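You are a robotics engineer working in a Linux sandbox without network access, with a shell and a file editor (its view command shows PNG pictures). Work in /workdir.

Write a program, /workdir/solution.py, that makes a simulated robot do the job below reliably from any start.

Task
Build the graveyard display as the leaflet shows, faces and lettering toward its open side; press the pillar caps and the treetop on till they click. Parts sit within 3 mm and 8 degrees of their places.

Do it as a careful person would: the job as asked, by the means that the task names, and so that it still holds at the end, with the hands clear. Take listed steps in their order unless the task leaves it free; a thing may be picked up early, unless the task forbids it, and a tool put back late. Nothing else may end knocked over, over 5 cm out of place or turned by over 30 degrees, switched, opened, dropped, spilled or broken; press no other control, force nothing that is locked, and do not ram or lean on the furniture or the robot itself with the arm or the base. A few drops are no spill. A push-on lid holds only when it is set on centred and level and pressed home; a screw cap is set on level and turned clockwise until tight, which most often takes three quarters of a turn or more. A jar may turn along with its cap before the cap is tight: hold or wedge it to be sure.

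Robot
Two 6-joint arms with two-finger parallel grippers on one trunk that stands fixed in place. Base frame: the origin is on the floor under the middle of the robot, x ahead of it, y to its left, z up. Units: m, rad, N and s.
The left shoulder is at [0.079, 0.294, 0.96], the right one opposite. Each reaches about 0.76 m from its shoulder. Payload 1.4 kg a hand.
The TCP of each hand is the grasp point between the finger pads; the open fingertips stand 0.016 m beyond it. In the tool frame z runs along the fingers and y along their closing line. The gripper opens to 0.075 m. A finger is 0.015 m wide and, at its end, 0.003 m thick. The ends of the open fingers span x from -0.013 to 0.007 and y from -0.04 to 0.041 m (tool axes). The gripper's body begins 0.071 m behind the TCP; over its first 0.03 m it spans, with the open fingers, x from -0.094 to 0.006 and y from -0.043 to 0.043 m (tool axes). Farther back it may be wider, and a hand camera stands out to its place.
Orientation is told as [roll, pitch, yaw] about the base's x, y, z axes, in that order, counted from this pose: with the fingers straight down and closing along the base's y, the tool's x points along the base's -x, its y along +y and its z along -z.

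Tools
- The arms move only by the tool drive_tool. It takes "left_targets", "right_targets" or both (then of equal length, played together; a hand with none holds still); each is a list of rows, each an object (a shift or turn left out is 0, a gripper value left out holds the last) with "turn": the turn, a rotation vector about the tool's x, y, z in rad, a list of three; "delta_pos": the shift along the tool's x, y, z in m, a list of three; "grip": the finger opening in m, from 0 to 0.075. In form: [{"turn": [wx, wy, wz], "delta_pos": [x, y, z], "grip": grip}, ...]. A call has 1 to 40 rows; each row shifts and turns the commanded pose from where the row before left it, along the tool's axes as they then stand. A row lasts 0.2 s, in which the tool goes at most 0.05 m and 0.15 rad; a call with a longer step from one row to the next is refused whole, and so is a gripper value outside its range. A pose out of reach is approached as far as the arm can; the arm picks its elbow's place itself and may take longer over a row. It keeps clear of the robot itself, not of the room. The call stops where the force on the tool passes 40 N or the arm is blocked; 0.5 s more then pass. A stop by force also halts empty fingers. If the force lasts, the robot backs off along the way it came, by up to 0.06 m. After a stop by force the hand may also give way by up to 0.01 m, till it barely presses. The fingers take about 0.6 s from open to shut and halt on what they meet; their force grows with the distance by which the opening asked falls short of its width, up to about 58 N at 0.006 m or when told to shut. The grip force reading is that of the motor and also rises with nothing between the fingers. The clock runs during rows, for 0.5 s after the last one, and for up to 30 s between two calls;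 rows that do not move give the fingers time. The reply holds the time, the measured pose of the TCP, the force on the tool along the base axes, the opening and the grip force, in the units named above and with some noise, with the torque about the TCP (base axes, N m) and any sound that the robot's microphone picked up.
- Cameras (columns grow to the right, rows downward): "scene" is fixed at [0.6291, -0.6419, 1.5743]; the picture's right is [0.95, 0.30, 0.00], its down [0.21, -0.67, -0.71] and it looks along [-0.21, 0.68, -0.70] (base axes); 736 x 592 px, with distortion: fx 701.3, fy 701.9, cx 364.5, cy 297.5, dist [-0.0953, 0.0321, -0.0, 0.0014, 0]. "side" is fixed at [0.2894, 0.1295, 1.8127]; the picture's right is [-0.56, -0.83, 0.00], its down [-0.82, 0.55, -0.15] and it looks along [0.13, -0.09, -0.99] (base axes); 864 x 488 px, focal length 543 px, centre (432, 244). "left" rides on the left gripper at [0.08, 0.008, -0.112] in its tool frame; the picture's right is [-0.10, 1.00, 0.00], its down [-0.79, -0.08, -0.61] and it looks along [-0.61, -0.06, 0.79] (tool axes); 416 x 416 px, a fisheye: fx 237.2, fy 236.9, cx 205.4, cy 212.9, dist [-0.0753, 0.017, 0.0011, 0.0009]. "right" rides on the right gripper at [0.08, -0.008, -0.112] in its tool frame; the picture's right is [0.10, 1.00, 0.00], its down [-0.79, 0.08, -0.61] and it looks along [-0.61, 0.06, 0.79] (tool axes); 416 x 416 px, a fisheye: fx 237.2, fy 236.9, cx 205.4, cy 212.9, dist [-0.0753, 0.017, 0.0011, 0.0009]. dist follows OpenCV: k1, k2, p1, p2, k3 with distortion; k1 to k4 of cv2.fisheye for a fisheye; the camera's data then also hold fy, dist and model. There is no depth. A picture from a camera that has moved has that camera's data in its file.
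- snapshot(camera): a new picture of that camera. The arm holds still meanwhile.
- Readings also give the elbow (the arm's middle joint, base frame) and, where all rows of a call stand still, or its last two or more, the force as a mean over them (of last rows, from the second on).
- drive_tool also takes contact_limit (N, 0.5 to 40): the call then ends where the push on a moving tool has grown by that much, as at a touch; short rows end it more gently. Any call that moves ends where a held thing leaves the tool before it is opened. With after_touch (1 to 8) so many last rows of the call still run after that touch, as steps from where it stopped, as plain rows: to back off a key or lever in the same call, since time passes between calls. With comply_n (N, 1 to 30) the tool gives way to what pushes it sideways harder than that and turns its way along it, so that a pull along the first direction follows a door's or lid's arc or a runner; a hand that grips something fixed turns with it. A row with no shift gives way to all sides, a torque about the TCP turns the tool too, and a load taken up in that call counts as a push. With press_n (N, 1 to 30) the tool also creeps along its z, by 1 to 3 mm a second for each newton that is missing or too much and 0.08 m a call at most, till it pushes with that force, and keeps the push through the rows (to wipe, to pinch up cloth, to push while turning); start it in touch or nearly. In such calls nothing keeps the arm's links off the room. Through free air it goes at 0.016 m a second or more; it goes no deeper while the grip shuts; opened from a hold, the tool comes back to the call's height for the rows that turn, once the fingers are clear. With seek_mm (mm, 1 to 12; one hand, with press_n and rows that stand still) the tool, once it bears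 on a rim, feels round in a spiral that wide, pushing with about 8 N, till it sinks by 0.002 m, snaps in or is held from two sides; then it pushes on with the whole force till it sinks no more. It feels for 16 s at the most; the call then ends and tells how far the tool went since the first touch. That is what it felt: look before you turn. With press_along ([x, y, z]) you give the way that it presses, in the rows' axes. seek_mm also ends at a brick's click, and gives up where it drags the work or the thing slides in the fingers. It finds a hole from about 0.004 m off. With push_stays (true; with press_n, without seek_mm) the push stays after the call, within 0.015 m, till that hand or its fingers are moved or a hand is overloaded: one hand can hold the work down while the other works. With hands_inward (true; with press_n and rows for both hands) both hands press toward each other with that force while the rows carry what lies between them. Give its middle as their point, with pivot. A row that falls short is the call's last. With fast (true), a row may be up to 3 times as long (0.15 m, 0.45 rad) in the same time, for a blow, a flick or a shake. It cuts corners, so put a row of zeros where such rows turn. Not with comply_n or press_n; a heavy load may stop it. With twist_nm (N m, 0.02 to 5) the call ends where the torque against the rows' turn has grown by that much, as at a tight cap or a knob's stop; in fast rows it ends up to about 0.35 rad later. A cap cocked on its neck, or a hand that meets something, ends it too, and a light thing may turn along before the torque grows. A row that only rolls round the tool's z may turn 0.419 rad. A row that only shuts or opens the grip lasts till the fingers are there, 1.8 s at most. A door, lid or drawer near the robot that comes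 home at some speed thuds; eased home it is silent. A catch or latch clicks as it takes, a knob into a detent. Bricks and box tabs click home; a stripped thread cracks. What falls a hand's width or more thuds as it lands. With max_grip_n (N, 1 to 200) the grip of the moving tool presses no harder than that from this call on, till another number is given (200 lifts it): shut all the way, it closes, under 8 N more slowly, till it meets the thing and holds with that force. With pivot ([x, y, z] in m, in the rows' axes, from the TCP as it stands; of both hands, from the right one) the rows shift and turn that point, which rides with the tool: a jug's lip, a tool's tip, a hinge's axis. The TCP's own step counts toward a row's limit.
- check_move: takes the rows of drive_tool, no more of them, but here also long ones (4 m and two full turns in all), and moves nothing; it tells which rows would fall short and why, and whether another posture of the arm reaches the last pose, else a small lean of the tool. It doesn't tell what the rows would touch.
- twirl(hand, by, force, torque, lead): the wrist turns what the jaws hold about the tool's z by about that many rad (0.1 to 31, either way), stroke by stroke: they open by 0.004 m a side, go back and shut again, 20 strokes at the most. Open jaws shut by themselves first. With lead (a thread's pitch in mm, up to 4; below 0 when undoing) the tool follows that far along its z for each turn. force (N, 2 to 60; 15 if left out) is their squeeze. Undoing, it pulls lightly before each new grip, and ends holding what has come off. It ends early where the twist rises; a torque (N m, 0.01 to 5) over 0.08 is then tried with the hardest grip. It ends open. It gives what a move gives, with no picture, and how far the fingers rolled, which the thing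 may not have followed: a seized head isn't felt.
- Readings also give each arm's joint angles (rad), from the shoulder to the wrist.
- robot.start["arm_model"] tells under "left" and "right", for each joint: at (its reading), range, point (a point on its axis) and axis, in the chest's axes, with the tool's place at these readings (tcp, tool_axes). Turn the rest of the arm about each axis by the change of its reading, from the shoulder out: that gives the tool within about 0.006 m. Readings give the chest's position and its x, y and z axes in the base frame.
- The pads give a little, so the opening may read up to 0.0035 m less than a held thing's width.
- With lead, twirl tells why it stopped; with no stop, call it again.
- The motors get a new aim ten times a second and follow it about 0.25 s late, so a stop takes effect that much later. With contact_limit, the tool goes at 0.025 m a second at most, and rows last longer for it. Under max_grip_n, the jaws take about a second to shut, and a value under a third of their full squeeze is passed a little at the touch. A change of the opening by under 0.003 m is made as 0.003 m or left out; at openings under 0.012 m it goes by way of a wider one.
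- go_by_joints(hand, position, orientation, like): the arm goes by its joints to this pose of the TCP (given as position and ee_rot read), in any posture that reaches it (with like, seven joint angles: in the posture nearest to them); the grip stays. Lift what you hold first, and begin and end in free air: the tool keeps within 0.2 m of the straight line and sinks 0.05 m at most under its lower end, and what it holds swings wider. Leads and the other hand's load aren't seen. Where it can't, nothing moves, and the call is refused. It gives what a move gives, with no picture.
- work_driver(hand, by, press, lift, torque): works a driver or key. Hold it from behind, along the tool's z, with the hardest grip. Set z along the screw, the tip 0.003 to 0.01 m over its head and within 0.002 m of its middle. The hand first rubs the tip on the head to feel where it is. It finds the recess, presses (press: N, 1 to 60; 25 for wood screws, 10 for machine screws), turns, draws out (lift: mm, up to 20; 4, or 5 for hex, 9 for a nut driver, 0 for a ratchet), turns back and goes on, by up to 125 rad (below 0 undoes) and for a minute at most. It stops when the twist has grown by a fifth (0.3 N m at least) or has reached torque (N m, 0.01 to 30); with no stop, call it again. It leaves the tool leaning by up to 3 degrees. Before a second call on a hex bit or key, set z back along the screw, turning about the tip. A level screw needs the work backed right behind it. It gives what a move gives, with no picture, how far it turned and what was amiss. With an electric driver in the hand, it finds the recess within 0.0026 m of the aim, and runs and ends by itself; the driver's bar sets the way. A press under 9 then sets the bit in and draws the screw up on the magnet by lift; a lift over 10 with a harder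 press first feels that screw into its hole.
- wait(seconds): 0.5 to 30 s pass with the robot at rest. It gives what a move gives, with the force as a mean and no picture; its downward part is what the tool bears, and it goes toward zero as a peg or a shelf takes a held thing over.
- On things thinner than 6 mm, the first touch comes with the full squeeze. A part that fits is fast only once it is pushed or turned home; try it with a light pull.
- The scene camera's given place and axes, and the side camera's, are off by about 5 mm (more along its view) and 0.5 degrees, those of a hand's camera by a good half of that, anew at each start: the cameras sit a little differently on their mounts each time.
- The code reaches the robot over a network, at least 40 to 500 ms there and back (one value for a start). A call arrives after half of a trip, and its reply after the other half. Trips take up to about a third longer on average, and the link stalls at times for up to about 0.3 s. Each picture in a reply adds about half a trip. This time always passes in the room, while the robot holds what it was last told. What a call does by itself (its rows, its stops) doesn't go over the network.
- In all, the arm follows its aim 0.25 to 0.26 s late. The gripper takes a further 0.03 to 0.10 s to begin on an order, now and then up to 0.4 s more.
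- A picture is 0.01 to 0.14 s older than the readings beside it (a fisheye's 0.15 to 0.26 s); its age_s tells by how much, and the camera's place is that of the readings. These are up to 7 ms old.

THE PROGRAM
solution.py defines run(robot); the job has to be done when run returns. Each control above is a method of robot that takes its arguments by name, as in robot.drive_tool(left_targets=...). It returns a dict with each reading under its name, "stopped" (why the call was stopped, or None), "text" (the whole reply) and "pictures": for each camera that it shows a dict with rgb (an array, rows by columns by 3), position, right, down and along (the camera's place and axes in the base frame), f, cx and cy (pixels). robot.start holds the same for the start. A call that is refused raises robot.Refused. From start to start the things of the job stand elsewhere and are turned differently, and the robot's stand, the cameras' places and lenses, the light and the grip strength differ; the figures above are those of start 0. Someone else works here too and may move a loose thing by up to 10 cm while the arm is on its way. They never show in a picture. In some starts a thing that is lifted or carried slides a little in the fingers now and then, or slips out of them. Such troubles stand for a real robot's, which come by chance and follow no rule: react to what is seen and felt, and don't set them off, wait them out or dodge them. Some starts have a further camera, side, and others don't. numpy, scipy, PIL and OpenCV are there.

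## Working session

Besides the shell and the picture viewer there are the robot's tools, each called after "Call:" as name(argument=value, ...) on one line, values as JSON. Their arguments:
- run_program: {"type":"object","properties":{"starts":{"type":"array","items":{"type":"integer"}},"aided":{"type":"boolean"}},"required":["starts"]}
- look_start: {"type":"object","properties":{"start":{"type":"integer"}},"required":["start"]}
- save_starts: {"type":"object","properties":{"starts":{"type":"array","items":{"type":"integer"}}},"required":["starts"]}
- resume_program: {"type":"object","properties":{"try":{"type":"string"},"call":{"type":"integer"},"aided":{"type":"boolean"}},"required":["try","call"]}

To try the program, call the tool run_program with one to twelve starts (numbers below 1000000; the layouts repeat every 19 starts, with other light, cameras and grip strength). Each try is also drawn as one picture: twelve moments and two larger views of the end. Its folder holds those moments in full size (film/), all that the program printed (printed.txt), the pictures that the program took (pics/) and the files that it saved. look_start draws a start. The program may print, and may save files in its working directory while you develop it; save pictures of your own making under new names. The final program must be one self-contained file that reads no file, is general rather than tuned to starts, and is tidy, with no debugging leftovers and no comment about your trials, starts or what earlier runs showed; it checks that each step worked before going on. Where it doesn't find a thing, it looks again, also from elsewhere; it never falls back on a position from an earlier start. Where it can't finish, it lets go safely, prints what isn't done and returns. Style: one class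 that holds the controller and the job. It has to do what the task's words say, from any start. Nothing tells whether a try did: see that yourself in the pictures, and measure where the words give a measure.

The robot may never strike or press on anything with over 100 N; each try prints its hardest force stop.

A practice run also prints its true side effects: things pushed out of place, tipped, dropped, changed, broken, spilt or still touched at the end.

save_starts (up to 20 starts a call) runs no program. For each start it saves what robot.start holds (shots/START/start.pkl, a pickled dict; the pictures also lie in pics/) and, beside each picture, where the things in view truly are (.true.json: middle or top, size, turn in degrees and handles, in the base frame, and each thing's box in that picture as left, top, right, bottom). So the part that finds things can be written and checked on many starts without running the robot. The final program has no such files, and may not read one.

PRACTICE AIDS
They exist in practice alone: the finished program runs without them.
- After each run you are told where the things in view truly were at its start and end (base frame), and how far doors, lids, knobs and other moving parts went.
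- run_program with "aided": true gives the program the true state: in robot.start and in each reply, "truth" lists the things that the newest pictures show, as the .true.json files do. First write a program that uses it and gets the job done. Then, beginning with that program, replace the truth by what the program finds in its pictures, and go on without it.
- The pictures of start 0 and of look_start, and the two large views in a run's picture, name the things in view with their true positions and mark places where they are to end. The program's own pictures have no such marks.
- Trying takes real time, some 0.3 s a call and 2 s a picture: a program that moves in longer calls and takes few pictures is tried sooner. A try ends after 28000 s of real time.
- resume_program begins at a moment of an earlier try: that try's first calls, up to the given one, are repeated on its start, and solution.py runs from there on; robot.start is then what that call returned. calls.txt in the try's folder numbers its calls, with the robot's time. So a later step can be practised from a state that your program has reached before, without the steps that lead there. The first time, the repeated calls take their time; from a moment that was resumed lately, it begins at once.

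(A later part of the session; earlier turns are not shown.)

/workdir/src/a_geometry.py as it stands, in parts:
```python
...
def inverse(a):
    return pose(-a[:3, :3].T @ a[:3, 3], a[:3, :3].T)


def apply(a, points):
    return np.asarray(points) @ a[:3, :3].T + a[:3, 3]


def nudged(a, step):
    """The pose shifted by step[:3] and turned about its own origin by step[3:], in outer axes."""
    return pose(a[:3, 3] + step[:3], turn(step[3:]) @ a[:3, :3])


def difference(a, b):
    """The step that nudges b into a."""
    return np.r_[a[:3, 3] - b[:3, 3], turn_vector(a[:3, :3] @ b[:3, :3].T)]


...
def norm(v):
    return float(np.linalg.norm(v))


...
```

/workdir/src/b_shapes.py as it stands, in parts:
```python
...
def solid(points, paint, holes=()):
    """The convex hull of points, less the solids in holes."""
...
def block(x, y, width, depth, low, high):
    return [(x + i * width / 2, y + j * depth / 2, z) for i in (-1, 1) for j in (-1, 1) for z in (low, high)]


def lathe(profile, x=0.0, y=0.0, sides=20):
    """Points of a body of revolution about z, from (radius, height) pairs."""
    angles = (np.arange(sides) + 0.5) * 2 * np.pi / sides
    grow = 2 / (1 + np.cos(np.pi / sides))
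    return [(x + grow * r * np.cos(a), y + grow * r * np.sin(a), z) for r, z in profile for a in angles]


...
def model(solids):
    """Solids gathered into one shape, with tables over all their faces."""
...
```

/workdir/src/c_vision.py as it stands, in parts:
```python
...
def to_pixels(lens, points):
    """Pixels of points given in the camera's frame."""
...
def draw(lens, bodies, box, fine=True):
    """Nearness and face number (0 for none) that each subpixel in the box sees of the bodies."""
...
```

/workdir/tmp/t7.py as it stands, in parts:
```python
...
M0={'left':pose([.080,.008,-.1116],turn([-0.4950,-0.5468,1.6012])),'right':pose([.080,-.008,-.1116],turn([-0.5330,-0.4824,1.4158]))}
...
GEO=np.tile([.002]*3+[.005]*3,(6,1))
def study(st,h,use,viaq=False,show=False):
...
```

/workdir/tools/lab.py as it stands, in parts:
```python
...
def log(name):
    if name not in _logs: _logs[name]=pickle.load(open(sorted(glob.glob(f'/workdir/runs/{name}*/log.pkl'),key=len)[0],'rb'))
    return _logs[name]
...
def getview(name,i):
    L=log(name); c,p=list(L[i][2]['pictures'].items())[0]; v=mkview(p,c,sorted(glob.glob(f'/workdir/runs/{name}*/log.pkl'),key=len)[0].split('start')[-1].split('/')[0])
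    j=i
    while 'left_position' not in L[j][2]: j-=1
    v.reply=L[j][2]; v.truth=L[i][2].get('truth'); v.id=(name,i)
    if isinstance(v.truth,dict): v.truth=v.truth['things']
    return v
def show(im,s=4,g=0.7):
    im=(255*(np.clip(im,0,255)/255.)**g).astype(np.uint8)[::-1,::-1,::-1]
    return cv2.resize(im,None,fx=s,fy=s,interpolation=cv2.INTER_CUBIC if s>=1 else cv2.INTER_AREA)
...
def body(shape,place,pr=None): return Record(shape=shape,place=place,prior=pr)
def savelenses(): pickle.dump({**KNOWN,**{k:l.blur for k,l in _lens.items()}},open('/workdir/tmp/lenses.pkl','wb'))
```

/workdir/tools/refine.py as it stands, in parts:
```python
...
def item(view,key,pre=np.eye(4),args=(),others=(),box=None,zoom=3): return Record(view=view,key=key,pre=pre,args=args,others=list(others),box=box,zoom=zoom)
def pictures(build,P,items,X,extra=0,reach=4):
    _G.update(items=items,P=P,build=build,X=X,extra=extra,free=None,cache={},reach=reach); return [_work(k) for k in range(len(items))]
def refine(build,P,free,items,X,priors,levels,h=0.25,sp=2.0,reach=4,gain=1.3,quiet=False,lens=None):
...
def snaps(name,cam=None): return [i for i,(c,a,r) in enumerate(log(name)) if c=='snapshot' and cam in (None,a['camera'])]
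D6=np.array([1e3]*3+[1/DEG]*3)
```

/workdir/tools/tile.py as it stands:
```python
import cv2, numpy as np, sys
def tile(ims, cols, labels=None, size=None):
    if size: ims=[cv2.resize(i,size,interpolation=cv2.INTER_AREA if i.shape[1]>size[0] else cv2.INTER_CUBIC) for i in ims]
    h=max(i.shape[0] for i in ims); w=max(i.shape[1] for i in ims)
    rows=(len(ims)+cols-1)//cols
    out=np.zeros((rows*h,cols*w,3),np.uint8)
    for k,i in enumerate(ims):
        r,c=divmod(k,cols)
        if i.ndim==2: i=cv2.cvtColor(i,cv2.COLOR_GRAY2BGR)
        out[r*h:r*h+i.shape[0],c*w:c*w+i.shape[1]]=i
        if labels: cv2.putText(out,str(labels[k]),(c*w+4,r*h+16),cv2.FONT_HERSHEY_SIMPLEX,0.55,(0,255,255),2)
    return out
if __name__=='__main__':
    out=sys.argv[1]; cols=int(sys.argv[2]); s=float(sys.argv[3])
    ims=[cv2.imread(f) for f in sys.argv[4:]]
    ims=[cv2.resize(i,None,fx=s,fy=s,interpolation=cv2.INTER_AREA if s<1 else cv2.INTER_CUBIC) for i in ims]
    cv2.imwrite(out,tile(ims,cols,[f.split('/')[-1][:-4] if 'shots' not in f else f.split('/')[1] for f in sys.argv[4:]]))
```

```bash
cd /workdir && cat > tmp/t8.py <<'E'
exec(open('/workdir/tmp/t7.py').read().split("if __name__")[0])
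GEO[:]=1e-6; GEO[0]=[.003]*3+[.01]*3; out={}; XS=[]
for h in('left','right'):
  for st in('1','3','4','6','8','12'):
    x,rows,E=study(st,h,['sag','back','sign','geo']); nf=20; M=nudged(M0[h],x[nf:nf+6]); out[st,h]=M; XS.append(x)
    print(st,h,'kin mount',x[nf:nf+6]*D6,'hand fit',difference(inverse(rows[0].f.hand),M0[h])*D6,'diff',difference(inverse(rows[0].f.hand),M)*D6)
XS=np.array(XS)*1e3; print(XS[:,:20].round(1)); print(XS[:,:20].mean(0)); print(XS[:,:20].std(0)); print(XS[:,32:38])
pickle.dump(out,open('tmp/mounts.pkl','wb'))
E
python tmp/t8.py
```

```text
1 left kin mount [-2.38  2.98  7.27  0.18 -0.07 -0.11] hand fit [-3.23  2.52 11.45  0.5   0.47 -0.15] diff [-0.85 -0.46  4.17  0.33  0.54 -0.04]
3 left kin mount [-1.16  0.56 -1.94  0.38  0.12 -0.03] hand fit [-2.43  1.41  3.16  0.68  0.76  0.33] diff [-1.27  0.85  5.1   0.3   0.64  0.36]
4 left kin mount [-1.4   2.79 -3.28 -0.16  0.01 -0.06] hand fit [-2.61  3.16  1.67  0.28  0.66  0.1 ] diff [-1.21  0.38  4.95  0.44  0.65  0.16]
6 left kin mount [-0.27  1.23  1.   -0.12 -0.24  0.01] hand fit [-1.65  0.75  4.92  0.13  0.37 -0.34] diff [-1.38 -0.48  3.92  0.25  0.61 -0.34]
8 left kin mount [-3.14 -0.75  0.41 -0.14 -0.19 -0.06] hand fit [-4.7   0.09  4.95  0.31  0.5   0.25] diff [-1.56  0.84  4.54  0.45  0.69  0.31]
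12 left kin mount [ 3.    3.3  -6.15  0.16 -0.14 -0.  ] hand fit [ 1.96  3.57 -0.37  0.52  0.26  0.16] diff [-1.04  0.26  5.78  0.36  0.41  0.17]
1 right kin mount [-3.63  0.64  1.13  0.02  0.13 -0.12] hand fit [-4.95 -1.72  5.81 -0.79  0.78 -0.58] diff [-1.32 -2.35  4.68 -0.81  0.64 -0.46]
3 right kin mount [-2.46  0.31  0.77  0.03 -0.17 -0.  ] hand fit [-3.2  -1.18  5.44 -0.64  0.29 -0.25] diff [-0.74 -1.49  4.67 -0.66  0.46 -0.25]
4 right kin mount [ 3.02  1.82 -5.78 -0.24  0.12  0.02] hand fit [ 1.6  -1.02 -0.92 -0.85  0.8  -0.59] diff [-1.42 -2.84  4.86 -0.61  0.68 -0.62]
6 right kin mount [-1.44 -0.05  1.73 -0.12  0.09 -0.03] hand fit [-2.77 -2.34  6.51 -0.81  0.76 -0.57] diff [-1.34 -2.29  4.78 -0.69  0.67 -0.54]
8 right kin mount [ 4.38 -1.79 -2.87 -0.15  0.27 -0.04] hand fit [ 2.93 -3.69  1.39 -0.75  0.84 -0.48] diff [-1.44 -1.91  4.26 -0.6   0.57 -0.43]
12 right kin mount [-1.64 -0.62  2.95 -0.03 -0.05  0.03] hand fit [-3.09 -2.47  6.99 -0.66  0.81 -0.37] diff [-1.45 -1.85  4.03 -0.64  0.86 -0.4 ]
[[  5.8 -11.8  13.5 -50.5  13.5  36.8   1.1  -0.2   4.7 -11.3   0.   -2.2  -0.6  -0.5  -0.3  -1.5  -0.7   1.2   1.9   2. ]
 [-15.7  -6.9  -4.6  60.3 -13.1  14.1   1.2  -0.    6.1   0.5   0.2  -2.8  -1.2  -0.2  -0.5  -1.1  -0.4   1.3   1.5   0.3]
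 [ -8.3   2.   10.1 -32.  -17.4   2.1   0.8   0.4   3.5  10.8   0.4  -2.8  -0.4  -0.2  -0.5  -1.2  -0.5   1.6   0.2   2.7]
 [ -2.5   9.5 -12.6 -53.1 -12.5 -20.1   0.5   0.8   5.5  11.7   0.2  -2.4  -0.3  -0.1  -0.5  -1.1  -1.    0.9   0.9   1.3]
 [ -5.6   8.3  -4.6   3.8 -19.5  46.    0.6   1.4   3.4  10.    0.3  -2.2  -0.7  -0.1  -0.2  -1.1  -1.1   1.9   0.2   2.1]
 [  3.5  -0.9   7.   26.8  24.9 -36.6   0.6  -0.2   3.7   3.    1.5  -2.7  -0.7   0.1  -0.5  -1.1  -1.2   1.9   0.9   3.4]
 [ -0.8  -3.9   6.7 -10.  -10.6 -76.1   0.7  -0.6   5.7   6.4  -0.2  -2.6  -0.7  -0.   -0.6  -1.3  -0.7   1.7   1.   -0.5]
 [  3.8  -6.3  15.6  22.6  17.1   1.1   0.7  -0.9   6.7   5.6   0.2  -2.6  -0.9  -0.1  -0.4  -0.8  -0.9   1.7   1.   -0.1]
 [ -3.5  -2.5   0.7  -1.7 -11.7  39.5   0.8   1.2   3.1   6.1   0.1  -2.8  -0.8  -0.2  -0.2  -1.4  -0.8   6.6   0.8  -0.1]
 [ -9.1   0.8  -0.4  -8.9 -35.2 -21.    0.7   0.5   4.5   9.7  -0.6  -3.   -0.7  -0.2  -0.3  -1.3  -0.9  -0.4   0.5  -1.8]
 [ -7.6   2.9  -1.8  53.1  -5.3 -48.6   0.8  -0.7   6.   11.9   0.3  -2.9  -1.1   0.   -0.4  -0.7  -0.6   2.1   0.6   0.2]
 [ -5.8  19.3   4.2  58.6  18.6  10.2   0.4  -0.7   6.2   2.4  -0.4  -2.9  -1.2   0.   -0.3  -1.4  -0.7   6.5   1.   -0.8]]
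[-3.81  0.88  2.8   5.76 -4.26 -4.37  0.74  0.09  4.94  5.55  0.17 -2.66 -0.78 -0.12 -0.4  -1.18 -0.78  2.26  0.88  0.73]
[ 5.97  8.07  7.89 37.97 17.67 35.88  0.21  0.74  1.22  6.24  0.48  0.25  0.26  0.13  0.13  0.23  0.23  2.02  0.46  1.52]
[[ -8.45   1.29   0.29   3.87  -9.9   -0.23]
 [ 11.4   -3.99  -5.4    6.09  -7.73   0.63]
 [ -4.83  -0.31   0.07   4.86 -17.65   0.33]
 [-14.02   0.91   2.22  -3.06  -8.49   0.1 ]
 [  1.46   4.14   0.67  -0.21 -12.48   0.22]
 [  7.88  -2.58  -1.99  -3.17  -7.38  -0.14]
 [  0.07   1.04  -0.48  -6.23  -9.61  -0.03]
 [  8.34   0.52  -1.04  -7.17 -12.43   0.15]
 [  3.04  -1.89  -1.03  -4.5  -11.04  -0.14]
 [ -1.27  -2.93   0.78  -8.17 -10.55  -0.36]
 [  8.04   4.94  -1.38  -6.12  -9.67  -0.31]
 [ 12.04   3.16  -2.23  -1.06 -22.45  -0.23]]
```

```bash
cd /workdir && cat > tmp/t10.py <<'E'
exec(open('/workdir/tools/refine.py').read())
P=dict(sc=0,tz=12,tx=7.5,tw=13,tt=2.4,ti=0.3,t2=4,t2y=3.2,t2x=7.5,k1z=-4,k1y=5.4,k1i=0.9,k1f=0.3,k2z=-48,k2y=23.5,k2zb=-53,k2yb=25,taz=-67.5,tbz=-61,tay=24.5,tby=24.5,fz=-50,fx=-53,f1=-19,ny=3.9,nf=2.4,fxt=6,az=-62,ay=-34.5,ax=6,k1x=6.5,k1xo=7,k2xo=6,far=-80,ya=0,yb=0,tfi=.3)
def hand(p,gap,sign):
    S=[]; gap=gap*(1+p.sc/75)
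    def far(z): return p.f1+(p.fx-p.f1)*(p.k1z-z)/(p.k1z-p.fz)
    for s,kz,ky,top,ty,y0 in((1,p.k2z,p.k2y,p.taz,p.tay,p.ya),(-1,p.k2zb,p.k2yb,p.tbz,p.tby,0)):
        def Y(pts): return [(x,sign*s*(gap/2+y+y0),z) for x,y,z in pts]
        def ring(z,y): 
            f=(p.k1z-z)/(p.k1z+53)
            return [(p.k1x+f*(p.fxt-p.k1x),p.k1i+f*(p.ny-p.k1i),z),(p.k1xo+f*(p.k2xo-p.k1xo),y,z),(far(z),p.k1f+f*(p.nf-p.k1f),z),(far(z),y,z)]
        tip=[(p.tx,p.ti,p.tz),(p.tx,p.tt,p.tz),(p.tx-p.tw,p.tfi,p.tz),(p.tx-p.tw,p.tt,p.tz)]+[(p.t2x,p.t2y,p.tz-p.t2)]
        S.append(solid(Y(tip+ring(p.k1z,p.k1y)),'hand'))
        S.append(solid(Y(ring(p.k1z,p.k1y)+ring(kz,ky)+ring(top,ty)),'hand'))
    def slab(x0,x1,y0,y1,z0,z1): return solid([(x,sign*y,z) for x in(x0,x1) for y in(y0,y1) for z in(z0,z1)],'hand')
    S.append(slab(p.ax,-12,gap/2+p.ay,gap/2+5,p.az,p.taz))
    S.append(slab(p.ax,-12,gap/2+p.ay,gap/2-6,p.taz,-76))
    S.append(slab(p.far,0,gap/2+4,gap/2+p.tay,p.taz,p.taz+4))
    return model(S)
BODY=model([solid(block(-40,0,96,92,-99,-73),'hand'),solid(lathe([(33,-95),(33,-170)],-44,0,12),'hand')])
if __name__=='__main__':
  MO=pickle.load(open('tmp/mounts.pkl','rb')); BLUR={(f.st,f.h):f.blur for f in pickle.load(open('tmp/fits2.pkl','rb'))}
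  items=[];X={};pr={}
  for (st,h),M in MO.items():
    n='012_start'+st; key=(st,h); X[key]=inverse(M); R=X[key][:3,:3]; Z=np.zeros((3,3)); RR=np.block([[R,Z],[Z,R]])
    pr[key]=(X[key],RR@np.diag(np.array([.0004,.0008,.0005,.001,.001,.005])**-2)@RR.T)
    for k in (0,1,2,3,4):
        v=getview(n,snaps(n,h)[k]); v.lens.blur=BLUR[key]
        m=draw(v.lens,[body(BODY,X[key])],(0,0,416,416),False)[1][0]>0
        v.usable=v.lens.usable&~(cv2.dilate(m.astype(np.uint8),np.ones((7,7)))>0)
        items.append(item(v,key,args=(v.reply[h+'_finger_gap']*1e3,1 if h=='left' else -1),box=(40,150,390,370),zoom=1.8))
    _logs.clear()
  savelenses()
  free=[k for k in P if k not in('fz','far','yb')]
  refine(hand,P,free,items,X,pr,[3,2,1,0.5,0,0,0],sp=3)
  for k in X: print(k,difference(inverse(X[k]),inverse(pr[k][0]))*D6)
  pickle.dump((P,X),open('tmp/hand2.pkl','wb'))
  cv2.imwrite('tmp/a.png',tile([r[1] for r in pictures(hand,P,[items[i] for i in(5,7,9,30)],X)],1))
E
time python tmp/t10.py
```

```text
level 3 cost 267998 step 3.8985246852352713
level 2 cost 135977 step 2.3943242357577885
level 1 cost 133132 step 0.8370952074569065
level 0.5 cost 153297 step 0.2656944618401742
level 0 cost 152432 step 0.07825343861165054
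level 0 cost 151044 step 0.09329496845167881
level 0 cost 150580 step 0.09109897628772254
sc=-0.18, tz=16.62, tx=7.27, tw=14.78, tt=2.59, ti=0.12, t2=5.57, t2y=4.72, t2x=6.39, k1z=-5.06, k1y=5.31, k1i=0.66, k1f=0.39, k2z=-48.20, k2y=23.86, k2zb=-52.35, k2yb=26.09, taz=-66.77, tbz=-59.95, tay=24.69, tby=25.63, fx=-59.41, f1=-21.46, ny=3.76, nf=2.96, fxt=6.81, az=-64.10, ay=-34.12, ax=10.69, k1x=7.66, k1xo=7.66, k2xo=6.48, ya=-0.09, tfi=0.61
('1', 'left') [ 1.07 -1.12  1.8  -0.14  0.   -0.01]
('3', 'left') [ 1.27 -0.45  2.91 -0.22 -0.2   0.18]
('4', 'left') [ 1.18 -0.58  2.83 -0.04 -0.11  0.08]
('6', 'left') [ 0.67 -0.59  1.58 -0.02  0.02 -0.17]
('8', 'left') [ 0.97 -0.24  2.33 -0.1  -0.17  0.23]
('12', 'left') [ 1.13 -1.27  3.39 -0.15 -0.14 -0.17]
('1', 'right') [ 1.26  0.56  2.27  0.01 -0.14  0.25]
('3', 'right') [ 1.45  0.64  2.1   0.05 -0.11  0.17]
('4', 'right') [ 1.03 -0.91  2.75 -0.04 -0.07 -0.21]
('6', 'right') [ 1.17  0.01  2.24  0.05 -0.07 -0.05]
('8', 'right') [ 0.9   0.02  1.79  0.1  -0.05 -0.11]
('12', 'right') [ 1.06  0.1   2.24  0.02 -0.06 -0.01]
real	1m56.195s
user	3m21.358s
sys	0m13.121s
```

View /workdir/tmp/a.png

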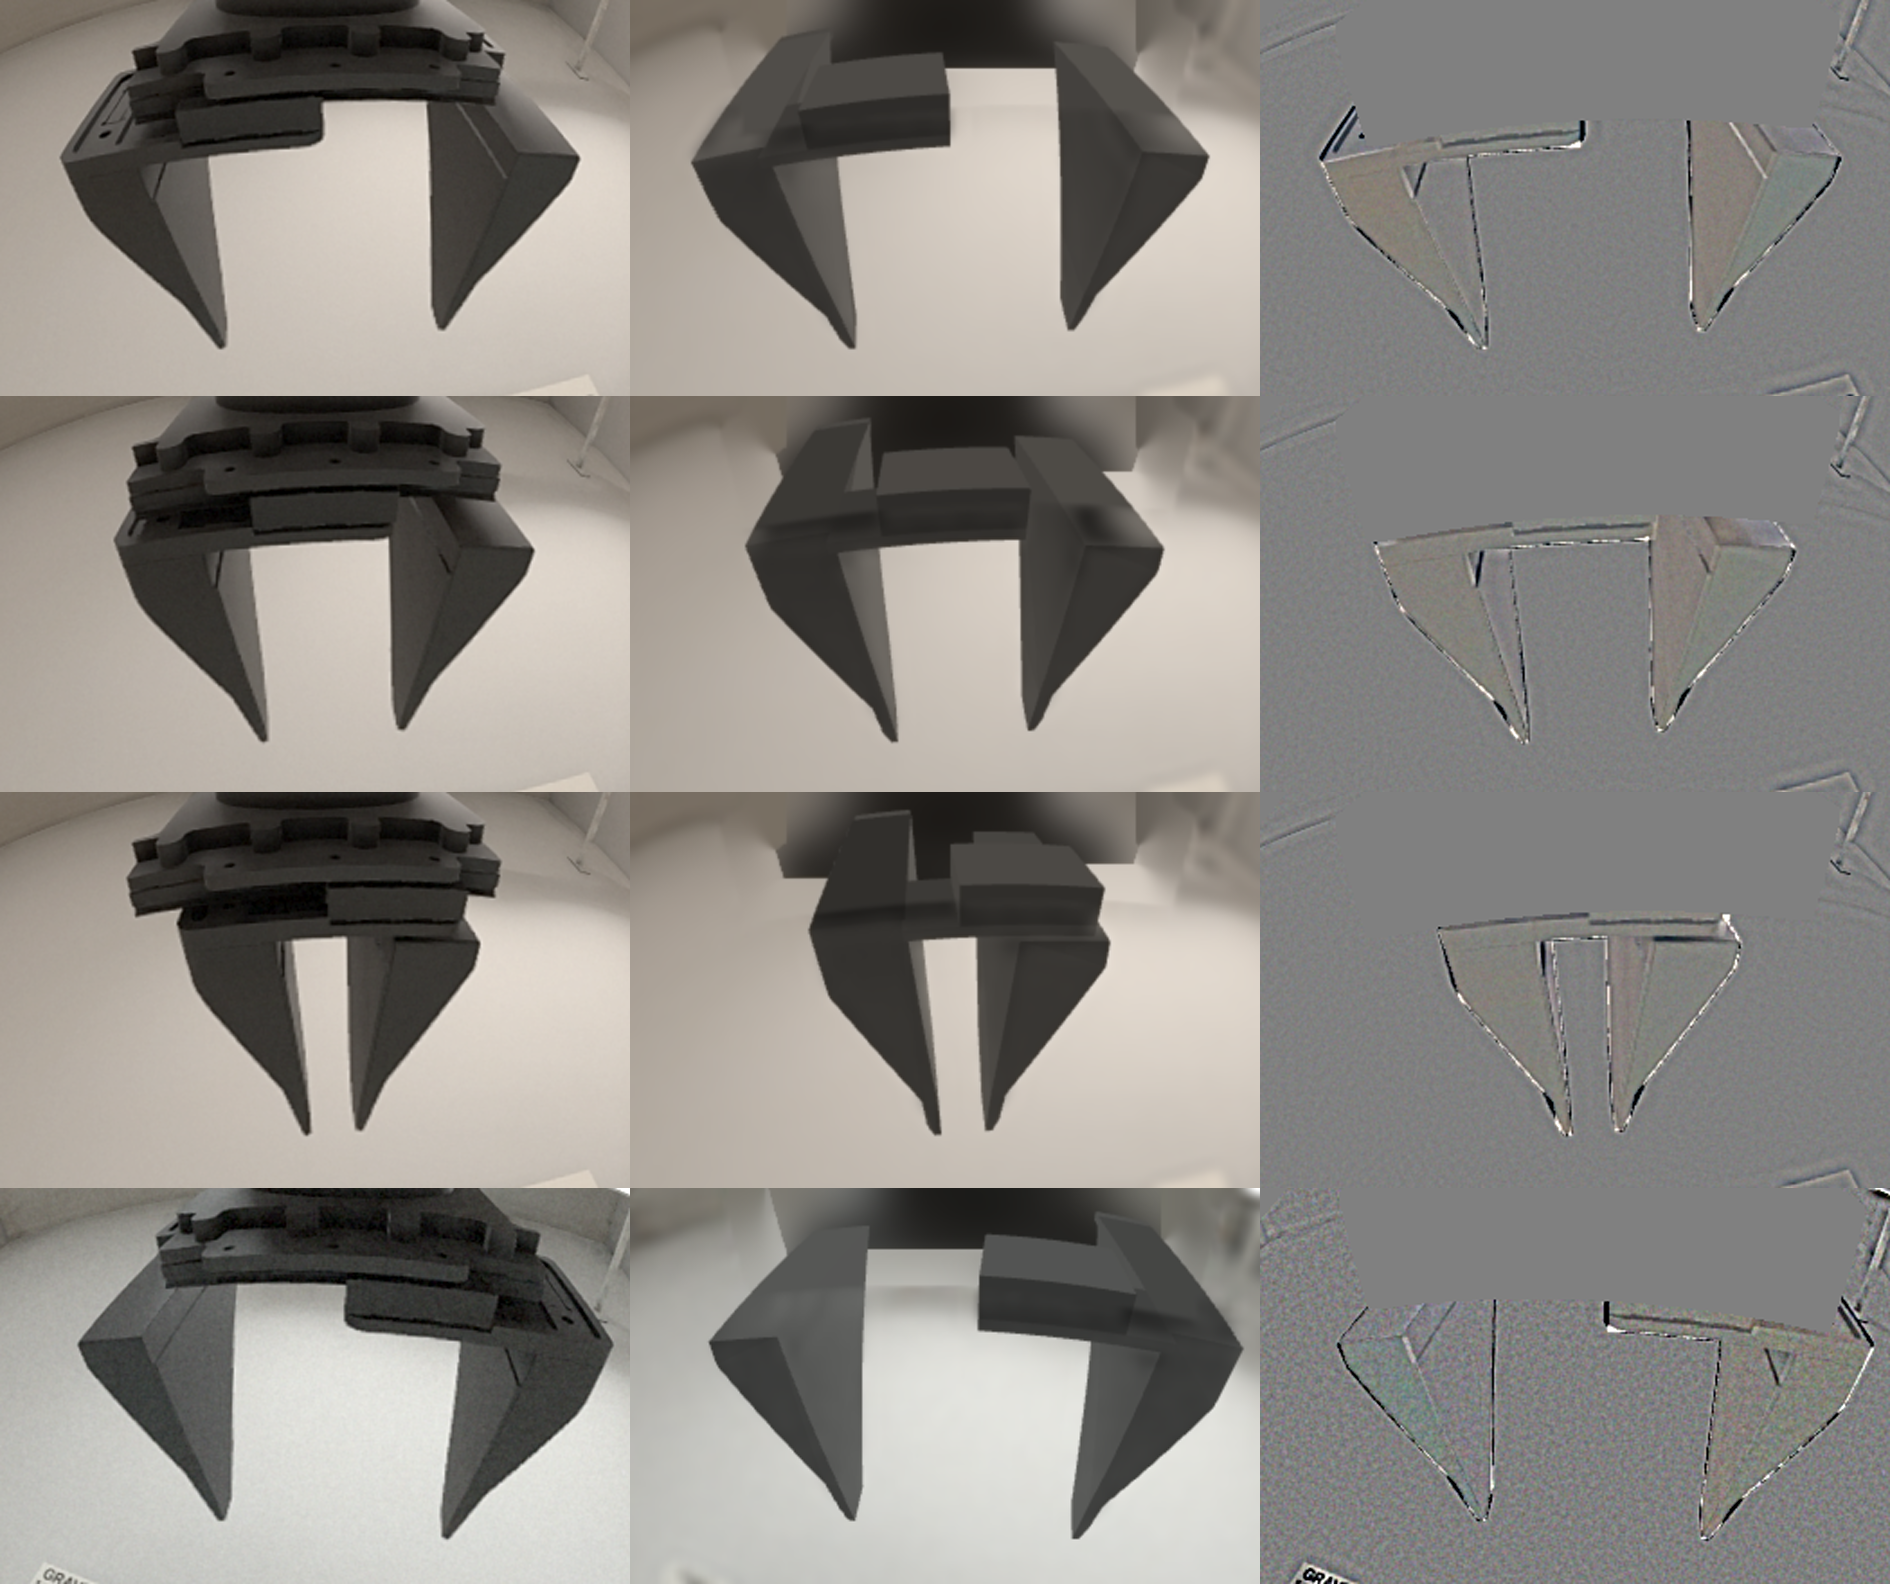

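```bash
cd /workdir && python - <<'E'
s=open('tmp/t10.py').read()
a=s.index('P=dict(sc'); b=s.index('BODY=model')
s=s[:a]+'''P=dict(tz=14.3,tx=6.2,tf=-8.6,tt=2.2,ti=0.15,tfi=.4,k0z=10,k0y=3.6,k0f=-11,k1z=-3,k1y=5.6,k1i=0.6,k1f=0.4,f1=-20,k2z=-50.5,k2y=23.9,k2zb=-54.7,k2yb=26,taz=-69.1,tbz=-62.3,tay=24.7,tby=25.6,fx=-60.5,ny=3.8,nf=3,fxt=5.7,az=-64.5,ay=-34.1,ax=6)
def hand(p,gap,sign):
    S=[]
    for s,kz,ky,top,ty in((1,p.k2z,p.k2y,p.taz,p.tay),(-1,p.k2zb,p.k2yb,p.tbz,p.tby)):
        def Y(pts): return [(x,sign*s*(gap/2+y),z) for x,y,z in pts]
        def ring(z,y,far=None):
            f=(p.k1z-z)/(p.k1z+55); far=far or p.f1+f*(p.fx-p.f1); x=p.tx+max(f,0)*(p.fxt-p.tx)
            if f<0: g=(z-p.k1z)/(p.tz-p.k1z); return [(x,p.k1i+g*(p.ti-p.k1i),z),(x,y,z),(far,p.k1f+g*(p.tfi-p.k1f),z),(far,y,z)]
            return [(x,p.k1i+f*(p.ny-p.k1i),z),(x,y,z),(far,p.k1f+f*(p.nf-p.k1f),z),(far,y,z)]
        S.append(solid(Y(ring(p.tz,p.tt,p.tf)+ring(p.k0z,p.k0y,p.k0f)+ring(p.k1z,p.k1y)),'hand'))
        S.append(solid(Y(ring(p.k1z,p.k1y)+ring(kz,ky)+ring(top,ty)),'hand'))
    def slab(x0,x1,y0,y1,z0,z1): return solid([(x,sign*y,z) for x in(x0,x1) for y in(y0,y1) for z in(z0,z1)],'hand')
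    S.append(slab(p.ax,-12,gap/2+p.ay,gap/2+5,p.az,p.taz))
    S.append(slab(p.ax,-12,gap/2+p.ay,gap/2-6,p.taz,-78))
    S.append(slab(-80,0,gap/2+4,gap/2+p.tay,p.taz,p.taz+4))
    return model(S)
'''+s[b:]
s=s.replace("[3,2,1,0.5,0,0,0],sp=3","[1.5,1,0.5,0,0,0],sp=3,h=.4").replace("for k in (0,1,2,3,4):","for k in (0,2,3,4):").replace("(5,7,9,30)","(4,6,7,24)")
open('tmp/t10.py','w').write(s)
E
python tmp/t10.py
cat > tmp/v.py <<'E'
exec(open('/workdir/tools/lab.py').read())
def crop(n,i,X,r,s=300):
    v=getview(n,i); c=apply(inverse(v.pose),X); u,w=to_pixels(v.lens,c); r=int(r*1e-3*v.lens.fx/norm(c))
    im=cv2.getRectSubPix(v.image,(2*r,2*r),(float(u),float(w))); return show(im,s/(2*r),.65)
L=log('006'); T={}
for t in L[-1][2]['truth']+L[0][2]['truth']: T.setdefault(t['name'],[]).append(t['centre'])
def best(n,X,k):
    o=[]
    for i,(c,a,r) in enumerate(log(n)):
        if c=='snapshot' and a['camera'] in('left','right'):
            v=getview(n,i); c=apply(inverse(v.pose),X); u,w=to_pixels(v.lens,c)
            if 50<u<366 and 40<w<270: o.append((norm(c),i))
    return [i for d,i in sorted(o)[:k]]
ims=[];lab=[]
for name in sys.argv[1:]:
    X=np.array([T[k][0] for k in T if name in k][0]); 
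    for i in best('006',X,6): ims.append(crop('006',i,X,42)); lab.append(i)
cv2.imwrite('tmp/b.png',tile(ims,6,lab))
E
python tmp/v.py pillar mound orange yellow headstone
```

```text
level 1.5 cost 163672 step 1.8569605575816126
level 1 cost 126680 step 1.0660575601380173
level 0.5 cost 137539 step 0.5504510036947973
level 0 cost 132431 step 0.136276869050529
level 0 cost 130688 step 0.1326410102377732
level 0 cost 129999 step 0.13514202130416375
tz=15.46, tx=6.28, tf=-4.83, tt=2.75, ti=0.32, tfi=0.53, k0z=9.34, k0y=4.49, k0f=-10.90, k1z=-4.31, k1y=5.26, k1i=0.76, k1f=0.46, f1=-20.87, k2z=-51.27, k2y=23.96, k2zb=-55.08, k2yb=25.78, taz=-70.73, tbz=-62.70, tay=24.49, tby=25.35, fx=-62.54, ny=3.77, nf=3.02, fxt=6.38, az=-64.54, ay=-34.60, ax=6.95
('1', 'left') [ 0.86 -0.95 -0.67 -0.12  0.01 -0.01]
('3', 'left') [ 1.1  -0.16  0.14 -0.19 -0.22  0.24]
('4', 'left') [ 0.88 -0.41 -0.18 -0.04  0.01  0.09]
('6', 'left') [ 0.27 -0.39 -1.41  0.02  0.25 -0.16]
('8', 'left') [ 0.6  -0.1  -0.7  -0.09  0.03  0.23]
('12', 'left') [ 0.74 -1.12  0.38 -0.18  0.02 -0.15]
('1', 'right') [ 0.98  0.3  -0.6   0.03 -0.06  0.15]
('3', 'right') [ 1.29  0.34 -0.7   0.06 -0.09  0.06]
('4', 'right') [ 0.8  -1.05 -0.23 -0.08  0.01 -0.2 ]
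('6', 'right') [ 1.   -0.12 -0.48  0.03 -0.04 -0.02]
('8', 'right') [ 0.63 -0.35 -1.14  0.07  0.08 -0.2 ]
('12', 'right') [ 0.77 -0.11 -0.41  0.03 -0.02 -0.07]
```

View /workdir/tmp/b.png

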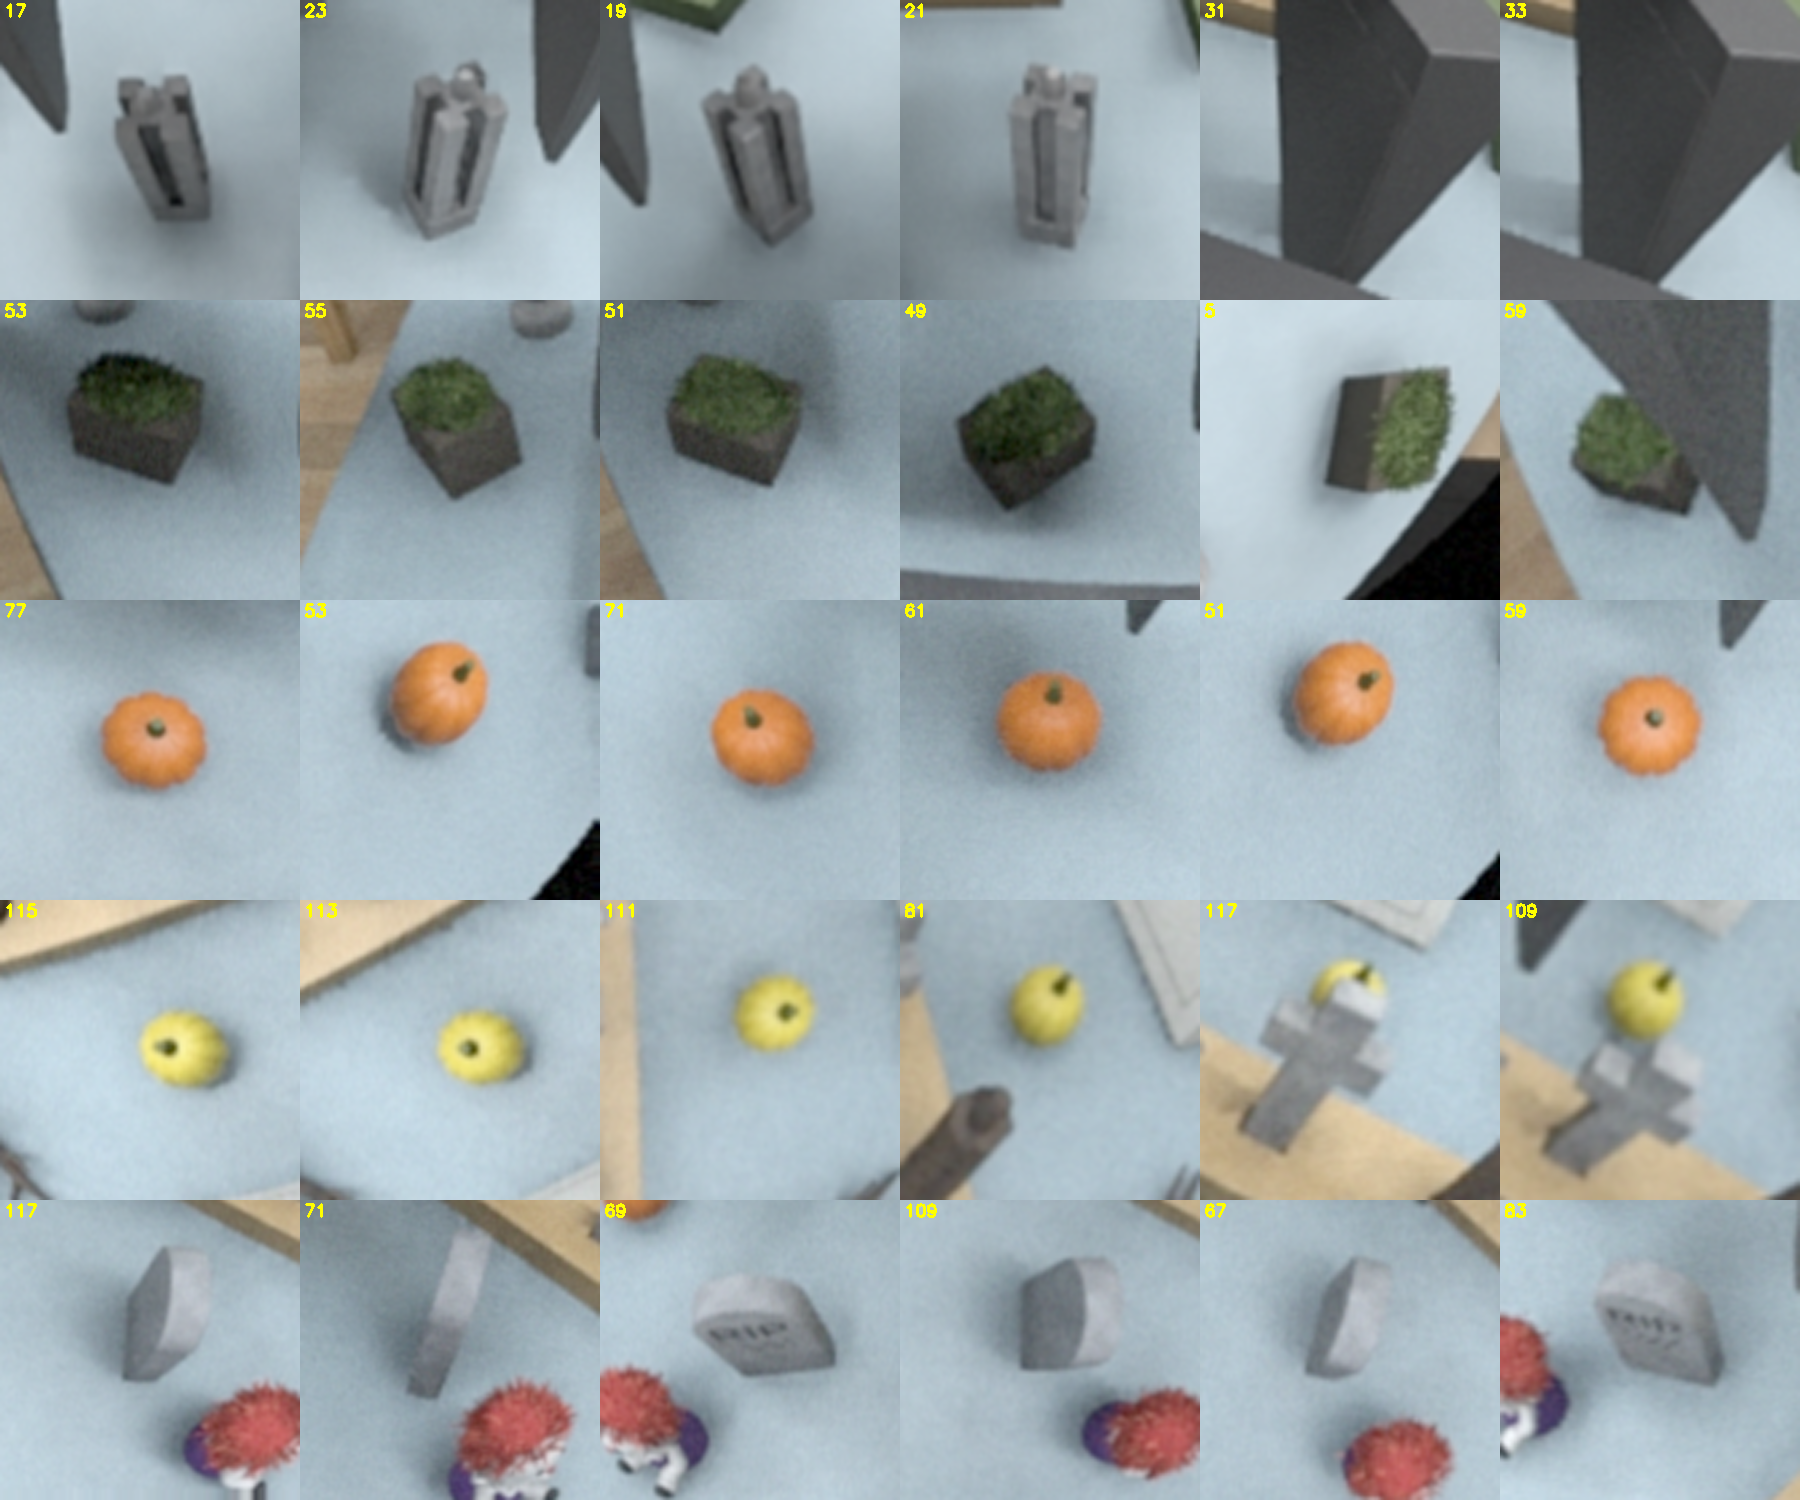

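```bash
cd /workdir && cat > tmp/v2.py <<'E'
exec(open('/workdir/tmp/v.py').read().split("ims=[]")[0])
ims=[];lab=[]
for n,X,r,I in [('010',[.388,-.084,.76],32,(5,7,9,11,13,15)),('006',T['tiny doll'][0],36,None),('009',[.402,.063,.752],40,(5,7,9,11,15,17)),('010',[.6,-.168,.785],60,(30,32,34,36,38))]:
    X=np.array(X); I=[i for i in I if log(n)[i][0]=='snapshot'] if I else best(n,X,6)
    for i in I: ims.append(crop(n,i,X,r)); lab.append(i)
    while len(ims)%6: ims.append(ims[-1]*0); lab.append('')
X=np.array([.492,.34,.75])
for i in best('009',X,3): ims.append(crop('009',i,X,22)); lab.append(i)
X=np.array([.402,.063,.752])
for i in best('010',X,3): ims.append(crop('010',i,X,40)); lab.append(i)
cv2.imwrite('tmp/b.png',tile(ims,6,lab))
X=np.array([.58,.255,.766]); cv2.imwrite('tmp/a.png',tile([crop('009',i,X,95,800) for i in best('009',X,4)],2))
E
python tmp/v2.py
```

```text
(no output)
```

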